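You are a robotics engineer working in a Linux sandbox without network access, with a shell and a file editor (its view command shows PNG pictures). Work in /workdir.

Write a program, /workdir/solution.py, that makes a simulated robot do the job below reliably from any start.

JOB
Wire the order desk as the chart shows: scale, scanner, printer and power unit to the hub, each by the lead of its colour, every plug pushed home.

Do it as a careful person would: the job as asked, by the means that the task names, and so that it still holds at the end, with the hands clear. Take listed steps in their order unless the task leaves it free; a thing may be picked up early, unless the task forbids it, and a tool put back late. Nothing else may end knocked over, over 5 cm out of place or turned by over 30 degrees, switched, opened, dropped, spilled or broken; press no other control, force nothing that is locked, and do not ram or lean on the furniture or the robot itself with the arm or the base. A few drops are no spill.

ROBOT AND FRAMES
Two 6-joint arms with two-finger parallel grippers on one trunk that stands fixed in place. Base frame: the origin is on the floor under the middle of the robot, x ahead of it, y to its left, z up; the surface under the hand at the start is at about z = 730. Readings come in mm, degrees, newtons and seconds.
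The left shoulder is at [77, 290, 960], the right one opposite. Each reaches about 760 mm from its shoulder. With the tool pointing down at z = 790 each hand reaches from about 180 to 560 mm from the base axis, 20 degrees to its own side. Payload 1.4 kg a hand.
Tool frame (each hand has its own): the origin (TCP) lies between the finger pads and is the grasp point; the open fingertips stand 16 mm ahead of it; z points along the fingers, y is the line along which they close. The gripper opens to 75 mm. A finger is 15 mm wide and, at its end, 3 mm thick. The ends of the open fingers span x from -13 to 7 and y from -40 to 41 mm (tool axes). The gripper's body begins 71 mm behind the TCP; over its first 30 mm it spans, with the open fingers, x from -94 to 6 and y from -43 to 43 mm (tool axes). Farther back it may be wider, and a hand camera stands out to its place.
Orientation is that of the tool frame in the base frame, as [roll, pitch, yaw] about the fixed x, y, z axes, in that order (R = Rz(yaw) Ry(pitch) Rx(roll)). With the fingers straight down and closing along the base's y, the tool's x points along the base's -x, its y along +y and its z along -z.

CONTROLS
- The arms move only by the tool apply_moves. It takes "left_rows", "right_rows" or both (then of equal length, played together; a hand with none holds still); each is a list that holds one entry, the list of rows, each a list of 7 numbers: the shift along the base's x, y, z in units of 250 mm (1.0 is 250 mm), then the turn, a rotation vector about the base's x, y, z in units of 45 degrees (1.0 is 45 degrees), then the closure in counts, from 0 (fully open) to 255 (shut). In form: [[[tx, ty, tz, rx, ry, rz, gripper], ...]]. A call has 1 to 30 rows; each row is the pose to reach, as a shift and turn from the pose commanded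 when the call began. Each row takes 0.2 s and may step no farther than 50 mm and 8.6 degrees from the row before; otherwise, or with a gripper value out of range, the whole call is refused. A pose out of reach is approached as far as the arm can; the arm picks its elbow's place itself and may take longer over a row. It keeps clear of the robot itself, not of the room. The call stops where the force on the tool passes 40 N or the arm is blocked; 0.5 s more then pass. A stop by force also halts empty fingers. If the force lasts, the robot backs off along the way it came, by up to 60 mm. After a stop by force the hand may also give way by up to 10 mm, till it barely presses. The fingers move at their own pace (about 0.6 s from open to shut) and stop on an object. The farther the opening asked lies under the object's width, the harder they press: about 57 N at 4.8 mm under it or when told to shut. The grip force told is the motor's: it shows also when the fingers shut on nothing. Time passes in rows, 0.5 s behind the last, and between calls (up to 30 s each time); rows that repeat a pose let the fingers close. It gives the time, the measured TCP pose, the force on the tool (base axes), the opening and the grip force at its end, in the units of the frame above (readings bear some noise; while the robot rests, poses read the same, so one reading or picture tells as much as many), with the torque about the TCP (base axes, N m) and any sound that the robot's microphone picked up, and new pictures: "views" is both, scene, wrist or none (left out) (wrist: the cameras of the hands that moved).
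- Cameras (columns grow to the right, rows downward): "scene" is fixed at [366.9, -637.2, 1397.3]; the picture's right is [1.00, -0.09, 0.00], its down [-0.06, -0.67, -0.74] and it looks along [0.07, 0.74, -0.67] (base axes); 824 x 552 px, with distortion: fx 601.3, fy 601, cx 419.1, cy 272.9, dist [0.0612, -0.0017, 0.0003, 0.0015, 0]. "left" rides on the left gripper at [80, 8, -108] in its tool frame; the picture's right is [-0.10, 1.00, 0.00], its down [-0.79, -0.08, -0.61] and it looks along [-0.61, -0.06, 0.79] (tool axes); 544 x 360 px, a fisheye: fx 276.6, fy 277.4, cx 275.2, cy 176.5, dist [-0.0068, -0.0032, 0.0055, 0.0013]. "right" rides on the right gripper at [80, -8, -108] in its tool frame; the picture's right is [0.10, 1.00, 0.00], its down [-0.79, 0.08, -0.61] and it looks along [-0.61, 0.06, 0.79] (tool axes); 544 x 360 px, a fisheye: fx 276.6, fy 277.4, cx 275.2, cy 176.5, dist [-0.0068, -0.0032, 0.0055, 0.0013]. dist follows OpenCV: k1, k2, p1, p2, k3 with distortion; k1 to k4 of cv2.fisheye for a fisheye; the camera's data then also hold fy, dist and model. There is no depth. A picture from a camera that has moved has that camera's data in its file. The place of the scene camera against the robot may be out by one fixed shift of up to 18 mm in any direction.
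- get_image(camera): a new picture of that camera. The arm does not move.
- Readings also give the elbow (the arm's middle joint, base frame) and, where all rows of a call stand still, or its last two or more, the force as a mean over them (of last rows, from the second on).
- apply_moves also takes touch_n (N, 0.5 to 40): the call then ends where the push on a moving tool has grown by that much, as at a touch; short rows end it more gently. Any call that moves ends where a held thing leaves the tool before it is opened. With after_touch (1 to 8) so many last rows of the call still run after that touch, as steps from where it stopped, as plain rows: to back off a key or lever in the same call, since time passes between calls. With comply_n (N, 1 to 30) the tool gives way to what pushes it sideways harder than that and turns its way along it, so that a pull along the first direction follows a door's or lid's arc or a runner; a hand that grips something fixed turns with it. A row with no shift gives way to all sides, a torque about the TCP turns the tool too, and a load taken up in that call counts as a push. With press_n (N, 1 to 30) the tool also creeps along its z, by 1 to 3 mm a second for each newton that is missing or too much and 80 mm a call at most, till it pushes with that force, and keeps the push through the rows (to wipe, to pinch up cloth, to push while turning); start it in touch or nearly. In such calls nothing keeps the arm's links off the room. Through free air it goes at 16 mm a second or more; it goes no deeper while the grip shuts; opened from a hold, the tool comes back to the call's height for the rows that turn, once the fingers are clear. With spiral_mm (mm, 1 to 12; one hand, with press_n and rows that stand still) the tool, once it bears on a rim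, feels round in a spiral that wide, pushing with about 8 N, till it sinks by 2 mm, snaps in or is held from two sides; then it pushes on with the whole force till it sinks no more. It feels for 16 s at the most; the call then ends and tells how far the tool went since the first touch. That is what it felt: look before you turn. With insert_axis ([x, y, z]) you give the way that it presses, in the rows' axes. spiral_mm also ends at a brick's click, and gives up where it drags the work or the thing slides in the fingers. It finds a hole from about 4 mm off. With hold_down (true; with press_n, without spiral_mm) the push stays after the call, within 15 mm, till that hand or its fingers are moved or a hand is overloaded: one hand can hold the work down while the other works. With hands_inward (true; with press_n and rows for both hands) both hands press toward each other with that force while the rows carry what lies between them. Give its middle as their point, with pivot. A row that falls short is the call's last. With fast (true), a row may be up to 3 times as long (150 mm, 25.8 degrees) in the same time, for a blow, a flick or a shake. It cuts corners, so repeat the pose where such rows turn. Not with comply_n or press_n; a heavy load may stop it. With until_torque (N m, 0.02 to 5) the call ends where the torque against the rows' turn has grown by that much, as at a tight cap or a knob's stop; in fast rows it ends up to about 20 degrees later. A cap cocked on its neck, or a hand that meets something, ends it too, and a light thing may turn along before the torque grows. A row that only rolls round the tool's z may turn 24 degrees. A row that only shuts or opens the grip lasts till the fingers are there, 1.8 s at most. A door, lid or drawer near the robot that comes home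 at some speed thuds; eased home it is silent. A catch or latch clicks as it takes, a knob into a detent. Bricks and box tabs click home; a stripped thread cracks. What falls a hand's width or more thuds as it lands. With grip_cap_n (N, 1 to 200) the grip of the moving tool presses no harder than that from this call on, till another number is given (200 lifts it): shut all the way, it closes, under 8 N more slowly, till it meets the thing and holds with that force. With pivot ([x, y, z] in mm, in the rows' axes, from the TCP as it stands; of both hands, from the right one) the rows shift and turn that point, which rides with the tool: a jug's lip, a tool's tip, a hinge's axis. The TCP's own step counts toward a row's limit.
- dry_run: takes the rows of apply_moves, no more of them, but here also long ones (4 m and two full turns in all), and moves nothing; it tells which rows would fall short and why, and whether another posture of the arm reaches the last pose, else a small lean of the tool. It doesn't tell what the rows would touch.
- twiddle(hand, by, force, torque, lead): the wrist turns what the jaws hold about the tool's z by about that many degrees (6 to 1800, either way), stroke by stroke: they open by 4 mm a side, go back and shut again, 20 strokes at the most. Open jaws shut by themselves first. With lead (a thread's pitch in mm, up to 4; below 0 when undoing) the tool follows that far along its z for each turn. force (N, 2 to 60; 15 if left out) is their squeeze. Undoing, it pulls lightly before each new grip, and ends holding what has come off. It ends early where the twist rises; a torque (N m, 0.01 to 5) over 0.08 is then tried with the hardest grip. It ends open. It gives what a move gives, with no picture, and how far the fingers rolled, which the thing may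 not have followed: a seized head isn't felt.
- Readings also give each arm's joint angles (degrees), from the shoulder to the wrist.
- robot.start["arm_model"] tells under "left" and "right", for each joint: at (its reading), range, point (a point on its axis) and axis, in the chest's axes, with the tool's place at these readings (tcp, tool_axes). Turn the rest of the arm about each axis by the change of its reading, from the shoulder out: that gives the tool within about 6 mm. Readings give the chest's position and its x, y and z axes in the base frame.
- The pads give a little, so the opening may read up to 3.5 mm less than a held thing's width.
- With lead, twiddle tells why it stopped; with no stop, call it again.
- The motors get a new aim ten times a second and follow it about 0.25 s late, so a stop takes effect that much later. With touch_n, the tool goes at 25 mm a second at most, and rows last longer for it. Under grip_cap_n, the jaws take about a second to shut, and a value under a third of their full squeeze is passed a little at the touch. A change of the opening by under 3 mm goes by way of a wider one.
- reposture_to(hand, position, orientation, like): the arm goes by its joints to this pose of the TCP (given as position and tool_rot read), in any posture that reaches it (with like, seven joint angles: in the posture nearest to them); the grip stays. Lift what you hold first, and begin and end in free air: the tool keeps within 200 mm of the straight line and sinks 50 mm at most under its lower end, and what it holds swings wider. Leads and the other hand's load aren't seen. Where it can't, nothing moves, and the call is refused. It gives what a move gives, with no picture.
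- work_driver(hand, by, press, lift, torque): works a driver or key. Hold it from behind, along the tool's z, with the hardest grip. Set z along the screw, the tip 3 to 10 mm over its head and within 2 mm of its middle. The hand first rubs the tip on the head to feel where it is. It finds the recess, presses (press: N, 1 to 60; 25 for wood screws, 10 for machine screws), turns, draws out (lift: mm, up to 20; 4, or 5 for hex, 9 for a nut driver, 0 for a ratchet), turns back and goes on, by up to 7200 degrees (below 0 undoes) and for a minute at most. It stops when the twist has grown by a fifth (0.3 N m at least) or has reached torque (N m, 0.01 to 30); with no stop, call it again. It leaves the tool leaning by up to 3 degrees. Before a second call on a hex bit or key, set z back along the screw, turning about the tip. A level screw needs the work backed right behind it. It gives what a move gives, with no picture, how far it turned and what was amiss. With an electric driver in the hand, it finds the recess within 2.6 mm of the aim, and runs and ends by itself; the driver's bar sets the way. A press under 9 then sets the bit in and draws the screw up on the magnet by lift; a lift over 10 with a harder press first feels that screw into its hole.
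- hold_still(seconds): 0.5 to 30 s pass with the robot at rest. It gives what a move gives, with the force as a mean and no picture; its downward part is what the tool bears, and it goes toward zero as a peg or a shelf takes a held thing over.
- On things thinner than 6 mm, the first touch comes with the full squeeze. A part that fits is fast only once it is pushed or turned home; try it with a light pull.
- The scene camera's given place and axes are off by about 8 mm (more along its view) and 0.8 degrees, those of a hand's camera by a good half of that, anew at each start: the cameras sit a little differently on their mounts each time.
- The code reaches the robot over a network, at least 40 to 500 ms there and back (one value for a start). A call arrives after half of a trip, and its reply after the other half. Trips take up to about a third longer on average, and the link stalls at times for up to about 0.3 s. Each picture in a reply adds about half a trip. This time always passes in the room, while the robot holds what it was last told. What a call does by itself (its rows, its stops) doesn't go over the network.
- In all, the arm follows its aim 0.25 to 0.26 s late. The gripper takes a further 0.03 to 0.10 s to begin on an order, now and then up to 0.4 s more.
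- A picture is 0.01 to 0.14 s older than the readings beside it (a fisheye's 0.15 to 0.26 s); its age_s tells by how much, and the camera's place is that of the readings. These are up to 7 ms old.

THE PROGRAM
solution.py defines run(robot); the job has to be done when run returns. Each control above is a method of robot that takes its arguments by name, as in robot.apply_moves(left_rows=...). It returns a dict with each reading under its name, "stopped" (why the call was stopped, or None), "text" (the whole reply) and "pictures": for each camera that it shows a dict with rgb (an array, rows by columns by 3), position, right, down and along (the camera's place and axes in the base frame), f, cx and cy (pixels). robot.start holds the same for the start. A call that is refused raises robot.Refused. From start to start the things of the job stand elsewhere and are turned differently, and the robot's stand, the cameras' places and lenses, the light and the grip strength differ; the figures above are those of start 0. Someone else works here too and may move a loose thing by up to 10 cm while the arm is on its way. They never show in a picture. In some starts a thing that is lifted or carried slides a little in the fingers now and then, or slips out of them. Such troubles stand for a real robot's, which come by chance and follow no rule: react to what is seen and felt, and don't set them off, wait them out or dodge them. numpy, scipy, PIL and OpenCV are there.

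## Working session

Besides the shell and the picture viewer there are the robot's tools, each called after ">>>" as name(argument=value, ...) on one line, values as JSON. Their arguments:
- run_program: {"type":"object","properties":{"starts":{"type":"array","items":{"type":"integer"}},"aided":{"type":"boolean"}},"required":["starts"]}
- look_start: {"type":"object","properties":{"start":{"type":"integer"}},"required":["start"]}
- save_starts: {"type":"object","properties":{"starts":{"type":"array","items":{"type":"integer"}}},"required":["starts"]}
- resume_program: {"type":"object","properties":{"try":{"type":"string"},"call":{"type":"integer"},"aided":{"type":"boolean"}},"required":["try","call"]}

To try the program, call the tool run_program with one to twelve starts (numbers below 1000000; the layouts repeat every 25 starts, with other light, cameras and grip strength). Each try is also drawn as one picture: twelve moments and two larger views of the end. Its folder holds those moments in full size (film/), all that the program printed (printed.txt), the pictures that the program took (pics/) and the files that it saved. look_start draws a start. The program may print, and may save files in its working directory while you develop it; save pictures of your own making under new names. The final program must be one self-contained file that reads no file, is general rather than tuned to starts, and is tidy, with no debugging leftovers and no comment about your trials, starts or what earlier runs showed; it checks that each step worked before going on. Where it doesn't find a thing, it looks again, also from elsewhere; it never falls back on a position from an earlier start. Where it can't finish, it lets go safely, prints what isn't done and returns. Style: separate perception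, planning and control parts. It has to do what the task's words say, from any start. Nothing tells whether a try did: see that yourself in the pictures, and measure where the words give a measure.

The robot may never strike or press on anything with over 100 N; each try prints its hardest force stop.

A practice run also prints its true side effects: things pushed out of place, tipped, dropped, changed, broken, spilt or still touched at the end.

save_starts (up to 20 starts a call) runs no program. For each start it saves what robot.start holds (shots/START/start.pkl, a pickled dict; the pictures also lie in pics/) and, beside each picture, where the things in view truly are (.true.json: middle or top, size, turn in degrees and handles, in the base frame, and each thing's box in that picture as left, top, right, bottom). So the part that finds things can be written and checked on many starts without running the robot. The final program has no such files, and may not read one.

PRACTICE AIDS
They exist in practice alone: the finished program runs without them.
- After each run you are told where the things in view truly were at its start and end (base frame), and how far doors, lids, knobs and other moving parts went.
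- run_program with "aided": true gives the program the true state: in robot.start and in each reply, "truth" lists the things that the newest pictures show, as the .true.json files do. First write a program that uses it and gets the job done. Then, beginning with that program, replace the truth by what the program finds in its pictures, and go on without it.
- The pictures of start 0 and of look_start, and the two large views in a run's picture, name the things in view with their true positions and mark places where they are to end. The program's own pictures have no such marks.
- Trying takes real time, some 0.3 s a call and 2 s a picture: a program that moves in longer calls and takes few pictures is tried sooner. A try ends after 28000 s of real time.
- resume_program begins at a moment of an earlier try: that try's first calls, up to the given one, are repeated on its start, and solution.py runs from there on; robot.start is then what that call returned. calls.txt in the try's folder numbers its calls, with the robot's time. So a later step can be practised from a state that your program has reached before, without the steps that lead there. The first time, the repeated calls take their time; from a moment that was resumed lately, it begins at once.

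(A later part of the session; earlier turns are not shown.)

```bash
cd /workdir && cat src/a_head.py; cut -c1-140 src/b_print.py | head -14; cat src/b_zarm.py src/c_view.py src/d_fronts.py src/e_hand.py
```

```text
"""Wires the order desk: four leads, eight plugs, each pushed home in the socket of its colour.

The arms' readings are off by degrees, so every fine measure is taken from a hand camera: the print
on the devices' fronts tells where the camera is, and a plug's outline tells where the plug is.
Units are mm and degrees. The file has four parts: models, perception, planning and control.
"""
import base64
import itertools
import zlib
from collections import Counter
from contextlib import suppress
from dataclasses import dataclass, replace
from functools import lru_cache

import cv2
import numpy as np
from scipy import ndimage
from scipy.spatial.transform import Rotation


# ======================================================================================
# Geometry
# ======================================================================================

def turn(vector):
    """Rotation matrix of a rotation vector in degrees."""
    return cv2.Rodrigues(np.radians(np.asarray(vector, float)))[0]


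def turn_vector(matrix):
    return np.degrees(cv2.Rodrigues(matrix)[0].ravel())


def heading(yaw, pitch=0.0, roll=0.0):
    """Axes of a thing whose x points along yaw, raised by pitch."""
    return turn([0, 0, yaw]) @ turn([0, -pitch, 0]) @ turn([roll, 0, 0])


def yaw_of(vector):
    return float(np.degrees(np.arctan2(vector[1], vector[0])))


def wrap(angle):
    return (angle + 180.0) % 360.0 - 180.0


def unit(vector):
    return vector / (np.linalg.norm(vector, axis=-1, keepdims=True) + 1e-12)


def pitch_of(vector):
    return float(np.degrees(np.arctan2(vector[2], np.hypot(vector[0], vector[1]))))


class Pose:
    """A rigid frame: its axes R (columns) and its origin p."""

    def __init__(self, R=None, p=(0.0, 0.0, 0.0)):
        self.R = np.eye(3) if R is None else np.asarray(R, float)
        self.p = np.asarray(p, float)

    def __matmul__(self, other):
        return Pose(self.R @ other.R, self.R @ other.p + self.p)

    @property
    def inv(self):
        return Pose(self.R.T, -self.R.T @ self.p)

    def out(self, points):
        """Points of this frame, in the outer one."""
        return np.asarray(points, float) @ self.R.T + self.p

    def into(self, points):
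        return (np.asarray(points, float) - self.p) @ self.R

    def shifted(self, by):
        return Pose(self.R, self.p + by)

    def nudged(self, step, about=None):
        """Turned by step[:3] about a point (the origin if none), then shifted by step[3:]."""
        about = self.p if about is None else about
        R = turn(step[:3])
        return Pose(R @ self.R, about + R @ (self.p - about) + step[3:])

    def step_to(self, other):
        return np.concatenate([turn_vector(other.R @ self.R.T), other.p - self.p])


def between(start, end, most_mm, most_degrees):
    """Poses in even steps from start (left out) to end."""
    step = start.step_to(end)
    count = int(max(1, np.ceil(np.linalg.norm(step[3:]) / most_mm), np.ceil(np.linalg.norm(step[:3]) / most_degrees)))
    return [start.nudged(step * (k + 1) / count) for k in range(count)]


# ======================================================================================
# The print on each front (words, socket mouths, colour strips): a picture with four levels
# of ink, PRINT_GRAIN mm to the pixel, four pixels to the byte, compressed.
# ======================================================================================

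PRINT = {
    "hub": """
eNrtmjFv20YUx9+xEQmIQJ0hMWoL1S0ZkiHWVzh5iIcsLmAZSAzUGdxBNiAuHZSisi7fgC0qFWgWD3bRyEC9aJCCWPRHuCyZOUgB6i4ZGEBUIbLv
jrSiNrFhAlFSNPwDguTH44/v3r33aFEHkOqTFlk7+5RZI6sXjcwc9QG2nzCAMsACQDy4hIbr7N+D9dYTRpxwHweWgdiF4Gh4ETsXBkwPQxtIwKDO
oR1Bwr56wSKTFyQt6QEAPT2yjTAcwxI4jPStMPSl+XoJB+7jhyvoa2kNSvHMrIbDTX/HAy1EtiCeshbwfBrKqwnk4LEwYjfWPcMvOQzZnHgZy1fT
dEIXZ8NuQwVu4VlEuirVg3lGbTJENznU3djv3WIF6l9ZHJyI7WdUfCgjHcMFypEt3TDVFcE59HTfEnIyNdpa00YbkYfH0ncGW6AfCqh7MfsYp9eF
LCc9V7HdaJKUQdcQkJNsF9lGZO+Sril0jyK7ikHUXNKJ/EaHduUHc12ANYzZNYyxvDYZ7Cu2mLAfxuynnTfsDtQohogyh327oEZXlb3+kyLhecU9


class Linkage:
    """An arm's kinematics, and its joints as springs with friction. Poses are as read."""

    JOINTS = [0, 1, 3, 4, 5, 6]
    STIFFNESS = np.radians([80.0, 80.0, 80.0, 10.0, 10.0, 10.0]) * 1000
    DEAD_BAND = np.array([0.18, 0.43, 0.30, 0.33, 0.24, 0.24])
    WRIST_RADIUS = 30.0

    def __init__(self, start, side):
        model, chest = start["arm_model"][side], np.array(start["chest position"])
        self.at = np.array(model["at"])[self.JOINTS]
        self.range = np.array(model["range"], float)[self.JOINTS]
        self.points = np.array(model["point"])[self.JOINTS] + chest
        self.axes = unit(np.array(model["axis"], float)[self.JOINTS])
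        self.rest = Pose(Rotation.from_matrix(np.array(model["tool_axes"]).T).as_matrix(), model["tcp"] + chest)

    def chain(self, angles):
        """The tool's pose, and each joint's axis and point, at these angles."""
        R, p, axes, points = np.eye(3), np.zeros(3), [], []
        for axis, point, angle in zip(self.axes, self.points, angles - self.at):
            axes.append(R @ axis)
            points.append(R @ point + p)
            R = R @ turn(axis * angle)
            p = points[-1] - R @ point
        return Pose(R, p) @ self.rest, np.array(axes), np.array(points)

    def pose(self, angles):
        return self.chain(angles)[0]

    def solve(self, pose, angles):
        """Joint angles for a pose, starting from near ones."""
        for _ in range(30):
            tool, axes, points = self.chain(angles)
            jacobian = np.vstack([axes.T, np.radians(np.cross(axes, tool.p - points)).T])
            step = np.linalg.solve(jacobian.T @ jacobian + 1e-4 * np.eye(6), jacobian.T @ tool.step_to(pose))
            angles = angles + step * min(1.0, 25 / (np.abs(step).max() + 1e-9))
            if np.abs(step).max() < 0.002:
                break
        return angles

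    def wrist_points(self, angles):
        """Middles of the balls that hold the wrist's motors."""
        tool, axes, points = self.chain(angles)
        return np.vstack([np.linspace(tool.out([-44, 0, -115]), points[3], 6), points[4] + np.outer([-10, 15], axes[4])])

    def wind_up(self, angles, force, point):
        """How far the joints' aims must lead their angles for the tool to exert a force at a point."""
        _, axes, points = self.chain(angles)
        return np.cross(axes, point - points) @ force / self.STIFFNESS


# ======================================================================================
# Perception: cameras
# ======================================================================================

class Lens:
    """Fisheye projection of a hand camera, with the ray of every pixel."""

    def __init__(self, picture):
        self.f = np.array([picture["f"], picture["fy"]])
        self.c = np.array([picture["cx"], picture["cy"]])
        self.k = np.asarray(picture["dist"], float)
        self.height, self.width = picture["rgb"].shape[:2]
        grid = np.stack(np.meshgrid(np.arange(self.width), np.arange(self.height)), -1)
        self.rays = self.ray(grid)
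        self.usable = np.linalg.norm(grid - self.c, axis=-1) < 0.535 * self.width

    def _stretch(self, angle):
        a = angle * angle
        return 1 + a * (self.k[0] + a * (self.k[1] + a * (self.k[2] + a * self.k[3])))

    def pixel(self, points):
        radius = np.hypot(points[..., 0], points[..., 1]) + 1e-9
        angle = np.minimum(np.arctan2(radius, points[..., 2]), 1.7)
        return points[..., :2] * (angle * self._stretch(angle) / radius)[..., None] * self.f + self.c

    def ray(self, pixels):
        flat = (np.asarray(pixels, float) - self.c) / self.f
        radius = np.linalg.norm(flat, axis=-1) + 1e-9
        angle = radius
        for _ in range(5):
            angle = radius / self._stretch(angle)
        return np.concatenate([flat * (np.sin(angle) / radius)[..., None], np.cos(angle)[..., None]], -1)

    def holds(self, pixels, margin=0.0):
        return ((pixels[..., 0] >= margin) & (pixels[..., 0] <= self.width - 1 - margin)
                & (pixels[..., 1] >= margin) & (pixels[..., 1] <= self.height - 1 - margin)
                & (np.linalg.norm(pixels - self.c, axis=-1) < 0.535 * self.width - margin))


def read_tool(reply, side):
    R = Rotation.from_euler("xyz", reply[side + "_tool_rot"], degrees=True).as_matrix()
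    return Pose(R, reply[side + "_position"])


def read_camera(picture):
    axes = np.array([picture["right"], picture["down"], picture["along"]], float).T
    return Pose(Rotation.from_matrix(axes).as_matrix(), picture["position"])


class View:
    """One picture of a hand camera. `camera` is the best estimate of where it truly was."""

    def __init__(self, lens, picture, tool, gap):
        self.lens = lens
        self.rgb = picture["rgb"].astype(np.float32)
        self.read = read_camera(picture)
        self.camera = self.read
        self.tool = tool
        self.gap = gap
        self.located = False
        self.spread = None
        self.good = {}
        self.hidden = self.covered = np.zeros(self.rgb.shape[:2], bool)
        self.bright = self.rgb.max(2)
        self.dark = 255.0 - self.rgb.min(2)

    def pixel(self, points):
        return self.lens.pixel(self.camera.into(points))

    def on_level(self, pixels, z):
        rays = self.lens.ray(pixels) @ self.camera.R.T
        return self.camera.p + rays * ((z - self.camera.p[2]) / np.minimum(rays[..., 2], -1e-3))[..., None]


def sample(image, pixels, outside=0.0):
    """Bilinear values of an image at an array of pixels."""
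    grid = np.ascontiguousarray(pixels, np.float32)
    grid = grid.reshape(-1, grid.shape[-2], 2)
    values = cv2.remap(image, grid, None, cv2.INTER_LINEAR, borderValue=outside)
    return values.reshape(pixels.shape[:-1] + image.shape[2:])


# ======================================================================================
# Perception: the devices' fronts, and the camera's place from them
# ======================================================================================

def front_pose(place):
    """Frame of a front at (x, y, yaw): x into the device, y to the left, z up from the desk."""
    return Pose(heading(place[2]), [place[0], place[1], DESK_Z])


def on_front(spots):
    """(left, up) on a front as points of its frame."""
    spots = np.asarray(spots, float)
    return np.concatenate([np.zeros(spots.shape[:-1] + (1,)), spots], -1)


def draw_front(view, front, pose, margin):
    """The front's print as the camera would see it, in a window of the picture: (ink, corner)."""
    outline = view.pixel(pose.out(on_front(front.outline)))
    low = np.maximum(np.floor(outline.min(0)) - margin, 0).astype(int)
    high = np.minimum(np.ceil(outline.max(0)) + margin, [view.lens.width, view.lens.height]).astype(int)
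    eye = pose.inv @ view.camera
    if np.any(high - low < 8) or eye.p[0] > -20:
        return None, low
    rays = view.lens.rays[low[1]:high[1], low[0]:high[0]] @ eye.R.T
    spots = eye.p[1:] + rays[..., 1:] * (-eye.p[0] / np.maximum(rays[..., 0], 1e-3))[..., None]
    sight = np.array([0.0, np.clip(eye.p[1], front.right, front.left), SOCKET_HEIGHT]) - eye.p
    reach = np.linalg.norm(sight)
    slant = np.sqrt(1 - np.minimum((sight[1:] / reach) ** 2, 0.95))
    blur = 0.5 * reach / view.lens.f[0] / slant / PRINT_GRAIN
    ink = cv2.GaussianBlur(np.pad(front.ink, 8), (0, 0), blur[0], sigmaY=blur[1])
    drawn = sample(ink, (np.array([front.left, PRINT_TOP]) - spots) / PRINT_GRAIN + 7.5)
    return cv2.GaussianBlur(drawn, (0, 0), 0.7), low


def likeness_maps(view, front, pose, reach):
    """For each patch of the print in sight: its spot, its expected pixel, its correlation by shift."""
    drawn, corner = draw_front(view, front, pose, 8)
    if drawn is None:
        return []
    seen = view.dark if front.pale else view.bright
    seen = cv2.copyMakeBorder(seen, reach, reach, reach, reach, cv2.BORDER_REPLICATE)
    middles, halves = front.patches[:, :2], front.patches[:, 2:]
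    corners = middles[:, None] + halves[:, None] * np.array([[-1, -1], [-1, 1], [1, 1], [1, -1]])
    corners = view.pixel(pose.out(on_front(corners)))
    expected = view.pixel(pose.out(on_front(middles)))
    sizes = np.maximum(np.round(0.5 * (np.abs(corners - expected[:, None]).max(1)
                                       + np.abs(corners - expected[:, None]).mean(1))), 4).astype(int)
    across = np.linalg.norm(corners[:, 0] - corners[:, 3], axis=1) / (2 * halves[:, 0])
    maps = []
    for spot, pixel, half, scale in zip(middles, expected, sizes, across):
        low, high = np.round(pixel).astype(int) - half, np.round(pixel).astype(int) + half + 1
        if scale < 0.4 or not view.lens.holds(pixel, half.max() + 1) or np.any(low < corner):
            continue
        patch = drawn[low[1] - corner[1]:high[1] - corner[1], low[0] - corner[0]:high[0] - corner[0]]
        if patch.shape != tuple((high - low)[::-1]) or patch.std() < 0.02:
            continue
        if view.covered[low[1]:high[1], low[0]:high[0]].mean() > (0.03 if reach < 6 else 0.8):
            continue
        window = seen[low[1]:high[1] + 2 * reach, low[0]:high[0] + 2 * reach]
        maps.append((spot, pixel, cv2.matchTemplate(window, patch, cv2.TM_CCOEFF_NORMED)))
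    return maps


def fine_peak(likeness, row, column):
    """Sub-pixel offset of a correlation peak and the square root of its weight, or None."""
    if not (0 < row < len(likeness) - 1 and 0 < column < len(likeness) - 1):
        return None
    n = likeness[row - 1:row + 2, column - 1:column + 2].astype(float)
    if n[1, 1] < n.max():
        return None
    slope = np.array([n[1, 2] - n[1, 0], n[2, 1] - n[0, 1]]) / 2
    mixed = (n[0, 2] + n[2, 0] - n[0, 0] - n[2, 2]) / 4
    bend = np.array([[2 * n[1, 1] - n[1, 0] - n[1, 2], mixed], [mixed, 2 * n[1, 1] - n[0, 1] - n[2, 1]]])
    sharpness, axes = np.linalg.eigh(bend)
    sharpness = np.maximum(sharpness, 1e-4)
    offset = axes @ np.clip(axes.T @ slope / sharpness, -0.8, 0.8)
    noise = np.sqrt(0.15 ** 2 + 0.05 * (1.01 - n[1, 1]) / sharpness)
    return offset, axes.T / noise[:, None]


def match_front(view, front, pose, reach):
    """Patches of the print found within `reach` pixels of their place: (spots, pixels, weights)."""
    maps = likeness_maps(view, front, pose, reach)
    if not maps:
        return None
    slack, middle = reach, np.array([reach, reach])
    if reach >= 6:
        slack = 4
        votes = sum(np.maximum(ndimage.maximum_filter(m, 5) - 0.5, 0) ** 2 for _, _, m in maps)
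        middle = np.array(np.unravel_index(np.argmax(cv2.GaussianBlur(votes, (0, 0), 1.0)), votes.shape))
    low = np.maximum(middle - slack, 0)
    found = []
    for spot, pixel, likeness in maps:
        near = likeness[low[0]:middle[0] + slack + 1, low[1]:middle[1] + slack + 1]
        row, column = low + np.unravel_index(np.argmax(near), near.shape)
        peak = fine_peak(likeness, row, column) if likeness[row, column] > 0.72 else None
        if peak is not None:
            found.append((spot, pixel + peak[0] + [column - reach, row - reach], peak[1]))
    if len(found) < (4 if reach >= 6 else 2):
        return None
    return tuple(np.array(column) for column in zip(*found))


def least_squares(residuals, start, information, mean, rounds=6, scale=2.0):
    """Gauss-Newton with a Gaussian prior and Cauchy weights on groups of residuals (rows)."""
    x = np.array(start, float)
    for _ in range(rounds):
        r = residuals(x)
        weight = 1 / np.sqrt(1 + (r ** 2).sum(1, keepdims=True) / scale ** 2)
        J = np.stack([((residuals(x + 0.01 * e) - r) * weight).ravel() / 0.01 for e in np.eye(len(x))], 1)
        total = J.T @ J + information
        step = np.linalg.solve(total, information @ (mean - x) - J.T @ (r * weight).ravel())
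        x += step
        if np.abs(step).max() < 0.01:
            break
    return x, np.linalg.inv(total)


# ======================================================================================
# Perception: the hand in its own camera
# ======================================================================================

def fill_hull(canvas, pixels, value=1):
    hull = cv2.convexHull(np.round(pixels * 16).astype(np.int32))
    cv2.fillConvexPoly(canvas, hull, value, cv2.LINE_8, 4)


def draw_plug(canvas, view, shape, pose):
    for points in (np.vstack([shape.body, (shape.tip, 0, 0)]), np.vstack([shape.boot, shape.tail])):
        fill_hull(canvas, view.pixel(pose.out(points)))


def finger_points(gap, sign):
    return FINGER * [1, sign, 1] + [0, sign * gap / 2, 0]


def draw_fingers(lens, mount, gap, zoom=1):
    """The fingers' silhouette for a camera that sits at `mount` in the tool frame."""
    canvas = np.zeros((lens.height * zoom, lens.width * zoom), np.uint8)
    for sign in (-1, 1):
        pixels = (lens.pixel(mount.into(finger_points(gap, sign))) + 0.5) * zoom - 0.5
        for piece in FINGER_PIECES:
            fill_hull(canvas, pixels[list(piece)])
    return canvas


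def hidden_by_hand(lens, mount, gap):
    canvas = draw_fingers(lens, mount, gap)
    reach = max(gap / 2 + 24, 44)
    body = np.array([(x, y, z) for y in np.linspace(-reach, reach, 7) for x, z in ((6, -67), (-30, -130))], float)
    fill_hull(canvas, lens.pixel(mount.into(body)))
    return (cv2.dilate(canvas, np.ones((3, 3), np.uint8)) > 0) | ~lens.usable


def fit_mount(view, nominal):
    """Where the camera truly sits on the hand, from a picture of the fingertips against the desk."""
    mount, lens = nominal, view.lens
    tips = np.array([[6, sign * (view.gap / 2 + 1.2), 12] for sign in (-1, 1)])
    for reach in (26, 4, 3):
        drawn = cv2.resize(draw_fingers(lens, mount, view.gap, 4).astype(np.float32),
                           (lens.width, lens.height), interpolation=cv2.INTER_AREA)
        drawn = cv2.GaussianBlur(1 - drawn, (0, 0), 0.8)
        pixels = lens.pixel(mount.into(tips))
        for pixel in pixels:
            x, y = np.round(pixel).astype(int)
            window = view.bright[y - 14 - reach:y + 15 + reach, x - 12 - reach:x + 13 + reach]
            likeness = cv2.matchTemplate(window, drawn[y - 14:y + 15, x - 12:x + 13], cv2.TM_CCOEFF_NORMED)
            row, column = np.unravel_index(np.argmax(likeness), likeness.shape)
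            peak = fine_peak(likeness, row, column) if likeness.max() > 0.75 else None
            if peak is None:
                return None
            pixel += peak[0] + [column - reach, row - reach]
        step, _ = least_squares(lambda x: (lens.pixel(nominal.nudged(x).into(tips)) - pixels) / 0.3,
                                nominal.step_to(mount), np.diag(1 / np.repeat([0.3, 4.0], 3) ** 2), np.zeros(6),
                                rounds=12, scale=10.0 if reach > 6 else 2.0)
        mount = nominal.nudged(step)
    return mount
```

```bash
cd /workdir && cat src/f_desk.py src/g_plugs.py src/k_hand.py
```

```text
# ======================================================================================
# Perception: the map of the desk
# ======================================================================================

def tints(view):
    """For each colour of lead, a picture of how strongly a pixel shows it (about 0 to 1)."""
    if not hasattr(view, "tints"):
        rays = view.lens.rays[::6, ::6] @ view.camera.R.T
        reach = (DESK_Z - view.camera.p[2]) / np.minimum(rays[..., 2], -1e-3)
        ground = view.camera.p + rays * reach[..., None]
        on_desk = ((ground[..., 0] > 230) & (ground[..., 0] < 480) & (np.abs(ground[..., 1]) < 380)
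                   & ~view.hidden[::6, ::6])
        coarse = view.rgb[::6, ::6]
        grey = np.median(coarse[on_desk if on_desk.sum() > 100 else view.lens.usable[::6, ::6]], axis=0)
        r, g, b = np.moveaxis(view.rgb / grey, -1, 0)
        floor = np.maximum(np.maximum(r, g), b) + 0.15
        view.balanced = view.rgb / grey
        view.tints = {"red": (r - np.maximum(g, b) - np.abs(g - b)) / floor,
                      "yellow": (np.minimum(r, g) - b - 0.5 * np.abs(r - g)) / floor,
                      "blue": (b - r - 0.5 * np.maximum(g - b, 0)) / floor,
                      "white": np.minimum(np.minimum(r, g), b) - 1.0}
    return view.tints


def strip_blobs(view, colour):
    """Pixels of the flat blobs of a colour that may be a socket's strip."""
    mask = ((tints(view)[colour] > 0.25) & ~view.hidden).astype(np.uint8)
    _, _, stats, centres = cv2.connectedComponentsWithStats(mask)
    return [centre for (_, _, w, h, area), centre in zip(stats[1:], centres[1:])
            if 20 < area < 1500 and 9 < w < 90 and w > 1.2 * h and area > 0.3 * w * h]


def guess_front(view, front):
    """Likely places of a front, best first, from the strips of its colours and the print round them."""
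    seen = view.dark if front.pale else view.bright
    seen = cv2.GaussianBlur(seen, (0, 0), 0.7)
    ink = np.minimum(seen - cv2.blur(cv2.erode(seen, np.ones((15, 15))), (15, 15)), 50) * ~view.hidden
    grain, slack = 1.25, 3
    wanted = cv2.resize(front.ink, None, fx=PRINT_GRAIN / grain, fy=PRINT_GRAIN / grain, interpolation=cv2.INTER_AREA)
    wanted = cv2.GaussianBlur(wanted, (0, 0), 0.8)
    lefts = front.left - grain * (np.arange(-slack, wanted.shape[1] + slack) + 0.5)
    ups = PRINT_TOP - grain * (np.arange(-slack, wanted.shape[0] + slack) + 0.5)
    spots = on_front(np.stack(np.meshgrid(lefts, ups), -1))
    guesses = []
    for colour, left in front.sockets.items():
        for pixel in strip_blobs(view, colour) if colour != "white" else ():
            best = (0.0, None)
            for lift in (np.arange(-4, 5, 2) if view.located else np.arange(-24, 25, 3)):
                strip = view.on_level(pixel, DESK_Z + STRIP_HEIGHT + lift)
                if not (350 < strip[0] < 720 and abs(strip[1]) < 520):
                    continue
                for yaw in (np.arange(-36, 37, 4) if front.pale else np.arange(-9, 10, 3)):
                    R = heading(yaw)
                    pose = Pose(R, strip - R @ [0, left, STRIP_HEIGHT])
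                    likeness = cv2.matchTemplate(sample(ink, view.pixel(pose.out(spots))), wanted, cv2.TM_CCOEFF_NORMED)
                    if likeness.max() > best[0]:
                        best = (likeness.max(), np.array([pose.p[0], pose.p[1], yaw]))
            if best[0] > 0.4:
                guesses.append(best)
    return [place for _, place in sorted(guesses, key=lambda guess: -guess[0])]


class Desk:
    """The fronts' places (x, y, yaw) with their joint covariance, refined by every picture."""

    def __init__(self):
        self.names = []
        self.places = np.zeros((0, 3))
        self.covariance = np.zeros((0, 0))
        self.seated = set()

    def copy(self):
        other = Desk()
        other.seated = self.seated
        other.names, other.places, other.covariance = list(self.names), self.places.copy(), self.covariance.copy()
        return other

    def pose(self, name):
        return front_pose(self.places[self.names.index(name)])

    def knows(self, port):
        return FRONTS[port.device].body in self.names

    def socket(self, port):
        """Frame of a socket's mouth, x pointing into it; also the pose of a plug that is home in it."""
        front = FRONTS[port.device]
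        return self.pose(front.body) @ Pose(None, [-RIM, front.sockets[port.colour], SOCKET_HEIGHT])

    def distances(self, points):
        """How far each of some points is from the devices; below zero within one."""
        least = np.inf
        for name in self.names:
            local = self.pose(name).into(points)
            for low, high in BOXES[name]:
                beyond = np.maximum(low - local, local - high)
                least = np.minimum(least, np.linalg.norm(np.maximum(beyond, 0), axis=1) + np.minimum(beyond.max(1), 0))
        return least

    def clearance(self, points):
        return np.min(self.distances(points))

    def mask_seated(self, view):
        canvas = np.zeros(view.hidden.shape, np.uint8)
        for port in filter(self.knows, self.seated):
            draw_plug(canvas, view, port.shape, self.socket(port))
        view.covered = view.hidden | (canvas > 0)

    def boxes(self):
        """The corners of each box of the known devices."""
        return [self.pose(name).out(box(*corners)) for name in self.names for corners in BOXES[name]]

    def add(self, name, place):
        self.names.append(name)
        self.places = np.vstack([self.places, place])
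        self.covariance = np.pad(self.covariance, (0, 3))
        self.covariance[-3:, -3:] = np.diag([15.0, 15.0, 5.0]) ** 2

    def forget(self, name):
        index = self.names.index(name)
        keep = np.arange(len(self.covariance)) // 3 != index
        self.covariance = self.covariance[np.ix_(keep, keep)]
        self.places = np.delete(self.places, index, 0)
        del self.names[index]

    def loosen(self, name, shift, swing):
        """Allows for a device having slid a little. The bank is screwed down."""
        if name != "bank":
            index = 3 * self.names.index(name) + np.arange(3)
            self.covariance[index, index] += np.array([shift, shift, swing]) ** 2

    def locate(self, view, doubt):
        """Moves view.camera to where the print says it was; `doubt` is its (degrees, mm) beforehand."""
        if not self.names:
            return False
        guess, pivot = view.camera, view.tool.p
        size = 6 + self.places.size
        information = np.zeros((size, size))
        information[:6, :6] = np.diag(1 / np.repeat(doubt, 3) ** 2)
        information[6:, 6:] = np.linalg.inv(self.covariance + np.diag(np.tile([0.05, 0.05, 0.02], len(self.names)) ** 2))
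        mean = np.r_[np.zeros(6), self.places.ravel()]
        x, covariance, matches = mean, None, {}

        def misses(x, name):
            spots, pixels, weights = matches[name]
            index = 6 + 3 * self.names.index(FRONTS[name].body)
            points = guess.nudged(x[:6], pivot).into(front_pose(x[index:index + 3]).out(on_front(spots)))
            return np.einsum("nij,nj->ni", weights, view.lens.pixel(points) - pixels)

        for reach in (26 if doubt[0] > 1.0 else 12, 8, 3, 2):
            view.camera = guess.nudged(x[:6], pivot)
            self.mask_seated(view)
            places = dict(zip(self.names, x[6:].reshape(-1, 3)))
            matches = {name: match_front(view, front, front_pose(places[front.body]), reach)
                       for name, front in FRONTS.items() if front.body in places}
            matches = {name: match for name, match in matches.items() if match is not None}
            if sum(len(match[0]) for match in matches.values()) < 5:
                view.camera = guess
                return False
            for scale in ((30.0, 8.0, 3.0) if reach > 6 else (2.0,)):
                x, covariance = least_squares(lambda x: np.vstack([misses(x, name) for name in matches]),
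                                              x, information, mean, 3, scale)
        good = {name: int((np.linalg.norm(misses(x, name), axis=1) < 3).sum()) for name in matches}
        if sum(good.values()) < 7:
            view.camera = guess
            return False
        view.camera, view.spread, view.located = guess.nudged(x[:6], pivot), covariance[:6, :6], True
        view.good = good
        self.places, self.covariance = x[6:].reshape(-1, 3), covariance[6:, 6:]
        return True

    def discover(self, view, doubt):
        """Adds the fronts that a picture shows and the map lacks, or has at a place that they have left."""
        for name, front in BODIES.items():
            if name in self.names and (name == "bank" or not view.located or view.good.get(name, 0) >= 4):
                continue
            for place in guess_front(view, front)[:2]:
                trial, before = self.copy(), dict(vars(view))
                if name in trial.names:
                    trial.forget(name)
                trial.add(name, place)
                if trial.locate(view, (1.1, 3.0) if view.located else doubt) \
                        and view.good.get(front.name, 0) >= min(0.65 * len(front.patches), 10 if front.pale else 16):
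                    vars(self).update(vars(trial))
                    break
                vars(view).update(before)


# ======================================================================================
# Perception: plugs
# ======================================================================================

def contrast(view, colour):
    """A picture in which a lead of this colour is brighter than anything round it."""
    tints(view)
    r, g, b = np.moveaxis(view.balanced, -1, 0)
    mixes = {"red": lambda: r - (g + b) / 2, "yellow": lambda: (r + g) / 2 - b,
             "blue": lambda: b - r, "white": lambda: np.minimum(np.minimum(r, g), b)}
    return np.ascontiguousarray(mixes[colour](), np.float32)


def crossed(view, colour):
    """The pixels in and next to things of the other bright colours, where this colour's edges cannot be seen."""
    others = np.max([tint for other, tint in tints(view).items() if other not in (colour, "white")], axis=0)
    return cv2.dilate((others > 0.25).astype(np.uint8), np.ones((5, 5), np.uint8)) > 0


def outline(view, shape, pose, count=56):
    """Points of the body's silhouette: (points in the plug's frame, their pixels, outward normals)."""
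    pixels = view.pixel(pose.out(shape.body))
    ring = cv2.convexHull(pixels.astype(np.float32), returnPoints=False).ravel()
    ring = np.r_[ring, ring[0]]
    run = np.r_[0, np.cumsum(np.linalg.norm(np.diff(pixels[ring], axis=0), axis=1))]
    at = (np.arange(count) + 0.5) * run[-1] / count
    points = np.stack([np.interp(at, run, axis) for axis in shape.body[ring].T], 1)
    ahead, behind = (np.stack([np.interp((at + d) % run[-1], run, axis) for axis in pixels[ring].T], 1) for d in (1, -1))
    normals = unit(ahead - behind)[:, ::-1] * [1, -1]
    pixels = view.pixel(pose.out(points))
    normals *= np.sign(((pixels - pixels.mean(0)) * normals).sum())
    boot = cv2.convexHull(view.pixel(pose.out(np.vstack([shape.boot, shape.tail]))).astype(np.float32))
    free = np.array([cv2.pointPolygonTest(boot, (float(x), float(y)), True) < -1.5 for x, y in pixels + normals])
    return points[free], pixels[free], normals[free]


def find_edges(view, image, blind, shape, pose, reach):
    """Where the silhouette is seen: (points in the plug's frame, seen pixels, normals), and the share seen."""
    points, pixels, normals = outline(view, shape, pose)
    usable = view.lens.holds(pixels, reach + 2) & (sample(blind, pixels[None])[0] == 0)
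    points, pixels, normals = points[usable], pixels[usable], normals[usable]
    if len(points) < 8:
        return None, 0.0
    steps = np.arange(-reach - 2, reach + 2.01, 0.25)
    along = normals[:, ::-1] * [1, -1]
    profiles = sum(sample(image, pixels[:, None] + normals[:, None] * steps[:, None] + along[:, None] * side)
                   for side in (-1, 0, 1)) / 3
    fall = -ndimage.gaussian_filter1d(profiles, 3.0, axis=1, order=1)[:, 7:-7] * 4
    steps = steps[7:-7]
    best = np.argmax(fall * np.exp(-0.5 * (steps / (1.2 * reach)) ** 2), axis=1)
    rows = np.arange(len(best))
    for _ in range(4):
        best = np.clip(best, 1, len(steps) - 2)
        best += np.argmax(np.stack([fall[rows, best + d] for d in (-1, 0, 1)]), 0) - 1
    inner = (best > 0) & (best < len(steps) - 1)
    best = np.clip(best, 1, len(steps) - 2)
    before, peak, after = (fall[rows, best + d] for d in (-1, 0, 1))
    offsets = steps[best] + 0.125 * np.clip((after - before) / np.maximum(2 * peak - before - after, 1e-9), -1, 1)
    strong = inner & (peak > max(0.12 * np.percentile(peak, 75), 0.02))
    return (points[strong], (pixels + normals * offsets[:, None])[strong], normals[strong]), len(points)


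def fit_plug(view, colour, shape, guess, doubt, reaches, held=False):
    """Fits a plug's pose to its silhouette in a picture.

    `doubt` is the spread of the guess in the plug's own axes: three turns about the middle of its
    body, three shifts. Blur may swell the silhouette a little. Returns the pose and the share of
    the silhouette that agrees with it.
    """
    middle = np.array([-shape.length * (0.63 if held else 0.5), 0, 0])
    image = contrast(view, colour)
    blind = ((view.hidden & (not held)) | crossed(view, colour)).astype(np.float32)
    information = np.diag(1 / np.r_[doubt, 0.4 if held else 0.1] ** 2)
    x, share = np.zeros(7), 0.0

    def posed(x):
        return guess @ Pose().nudged(x[:6], middle)

    def misses(x):
        points, pixels, normals = edges
        return (((view.pixel(posed(x).out(points)) - pixels) * normals).sum(1)[:, None] + x[6]) / 0.5

    for reach in reaches:
        edges, count = find_edges(view, image, blind, shape, posed(x), reach)
        if edges is None or not len(edges[0]):
            return guess, 0.0
        x, _ = least_squares(misses, x, information, np.zeros(7), 4, 0.7 * reach)
        share = (np.abs(misses(x)) < 1.6).sum() / count
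    return posed(x), float(share)


# ======================================================================================
# Control: one arm
# ======================================================================================

FALLS_SHORT = "the arm falls short"


def counts_for(gap):
    return float(np.clip(255.0 * (1 - gap / 75.0), 0, 255))


class Setback(Exception):
    """A step did not work out; the job goes on with a fresh look."""


class Hand:
    """One arm with its gripper and camera. Its methods take and give true poses, not read ones."""

    def __init__(self, robot, side, sounds):
        self.robot, self.side, self.sounds = robot, side, sounds
        self.sign = 1 if side == "left" else -1
        self.linkage = Linkage(robot.start, side)
        picture = robot.start["pictures"][side]
        self.lens = Lens(picture)
        self._take_readings(robot.start)
        self.aim = self.goal = self.read
        self.free_moves = 0
        self.counts = 0.0
        self.error = np.zeros(6)
        self.fixed_at = None
        self.nominal_mount = self.mount = self.read.inv @ read_camera(picture)
        self.mount_steps = []
        self.load = self.taken = None

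    def _call(self, control, **arguments):
        reply = getattr(self.robot, control)(**arguments)
        for line in reply.get("text", "").splitlines():
            if line.startswith("heard:"):
                self.sounds.update(snap=line.count("snap"), pop=line.count("pop"))
        return reply

    def _take_readings(self, reply):
        self.read = read_tool(reply, self.side)
        self.angles = self.linkage.solve(self.read, np.array(reply[self.side + "_joint angles"])[Linkage.JOINTS])
        self.gap = reply[self.side + "_finger_gap"]

    @property
    def tool(self):
        return self.read.nudged(self.error)

    @property
    def target(self):
        """Where the tool was last told to be."""
        return self.goal.nudged(self.error)

    @property
    def holds(self):
        return self.load is not None and -3.0 < self.gap - self.load.shape.width < 1.5

    def as_read(self, pose):
        return pose.nudged(-self.error)

    def _rows(self, aims):
        rows = [[*map(float, step[3:] / 250), *map(float, step[:3] / 45), self.counts] for step in map(self.aim.step_to, aims)]
        return {self.side + "_rows": [rows]}

    def _play(self, aims):
        """Sends aims as rows, with rows between those that lie far apart. Returns why the arm stopped."""
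        aims = [pose for start, end in zip([self.aim] + aims, aims) for pose in between(start, end, 48, 8.3)]
        for first in range(0, len(aims), 30):
            part = aims[first:first + 30]
            reply = self._call("apply_moves", **self._rows(part))
            self._take_readings(reply)
            self.aim = part[-1]
            stopped = reply["stopped"] or (FALLS_SHORT if "out of reach" in reply["text"] else None)
            if stopped:
                self.aim, self.goal, self.free_moves = self.read, self.read, 0
            if stopped or "leant on" in reply["text"]:
                return stopped or "the arm touches something"
        return None

    def follow(self, poses, forces=None, point=None):
        """Goes through poses, one a row, leading each joint by its dead band and by what the forces need."""
        angles, aims = self.angles, []
        lead = np.zeros(6)
        for index, pose in enumerate(poses):
            self.goal = self.as_read(pose)
            before, angles = angles, self.linkage.solve(self.goal, angles)
            lead = np.clip(lead + (angles - before) * 6, -1, 1)
            aim = angles + lead * Linkage.DEAD_BAND
            if forces is not None:
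                aim = aim + self.linkage.wind_up(angles, forces[index], self.linkage.pose(angles).out(point))
            aims.append(self.goal @ self.linkage.pose(angles).inv @ self.linkage.pose(aim))
        return self._play(aims)

    def move(self, *waypoints, pace=40.0, rest=0, free=True):
        """Goes along straight lines; `pace` is in mm a row. A free move also teaches where the aim truly is."""
        poses = [self.target]
        for waypoint in waypoints:
            if waypoint is waypoints[-1] or np.abs(poses[-1].step_to(waypoint)).max() > 1:
                poses += between(poses[-1], waypoint, pace, 7.0)
        stopped = self.follow(poses[1:] + poses[-1:] * rest)
        miss = self.goal.step_to(self.read)
        far = np.linalg.norm(miss[3:]) > 10
        if free and not stopped and (not far or self.goal.p[2] > DESK_Z + 35):
            self.free_moves = 1 if far else self.free_moves + 1
            self.aim = self.aim.nudged(miss * max(0.8 / self.free_moves, 0.2))
        return stopped

    def shift(self, by, **options):
        return self.move(self.target.shifted(by), **options)

    def grip(self, gap):
        self.counts = counts_for(gap)
        self._play([self.aim])

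    def picture(self):
        view = View(self.lens, self._call("get_image", camera=self.side)["pictures"][self.side], self.tool, self.gap)
        if self.gap > 45:
            mount = fit_mount(view, self.nominal_mount) if len(self.mount_steps) < 7 else None
            if mount is not None:
                self.mount_steps.append(self.nominal_mount.step_to(mount))
                self.mount = self.nominal_mount.nudged(np.median(self.mount_steps, axis=0))
        view.camera = self.tool @ self.mount
        hidden = hidden_by_hand(self.lens, self.mount, self.gap).astype(np.uint8)
        if self.load is not None:
            draw_plug(hidden, view, self.load.shape, self.tool @ self.load.pose)
        view.hidden = view.covered = hidden > 0
        return view

    def look(self, desk):
        """A picture, placed by the fronts in it; that also renews the arm's error."""
        view = self.picture()
        near = self.fixed_at is not None and np.abs(self.fixed_at.step_to(self.read) / [1, 1, 1, 8, 8, 8]).max() < 12
        doubt = (0.7, 2.0) if near else (2.5, 3.0)
        desk.locate(view, doubt)
        desk.discover(view, doubt)
        if view.located:
            self.error = self.read.step_to(view.camera @ self.mount.inv)
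            self.fixed_at = self.read
        note_look(self, view, desk)
        return view
```

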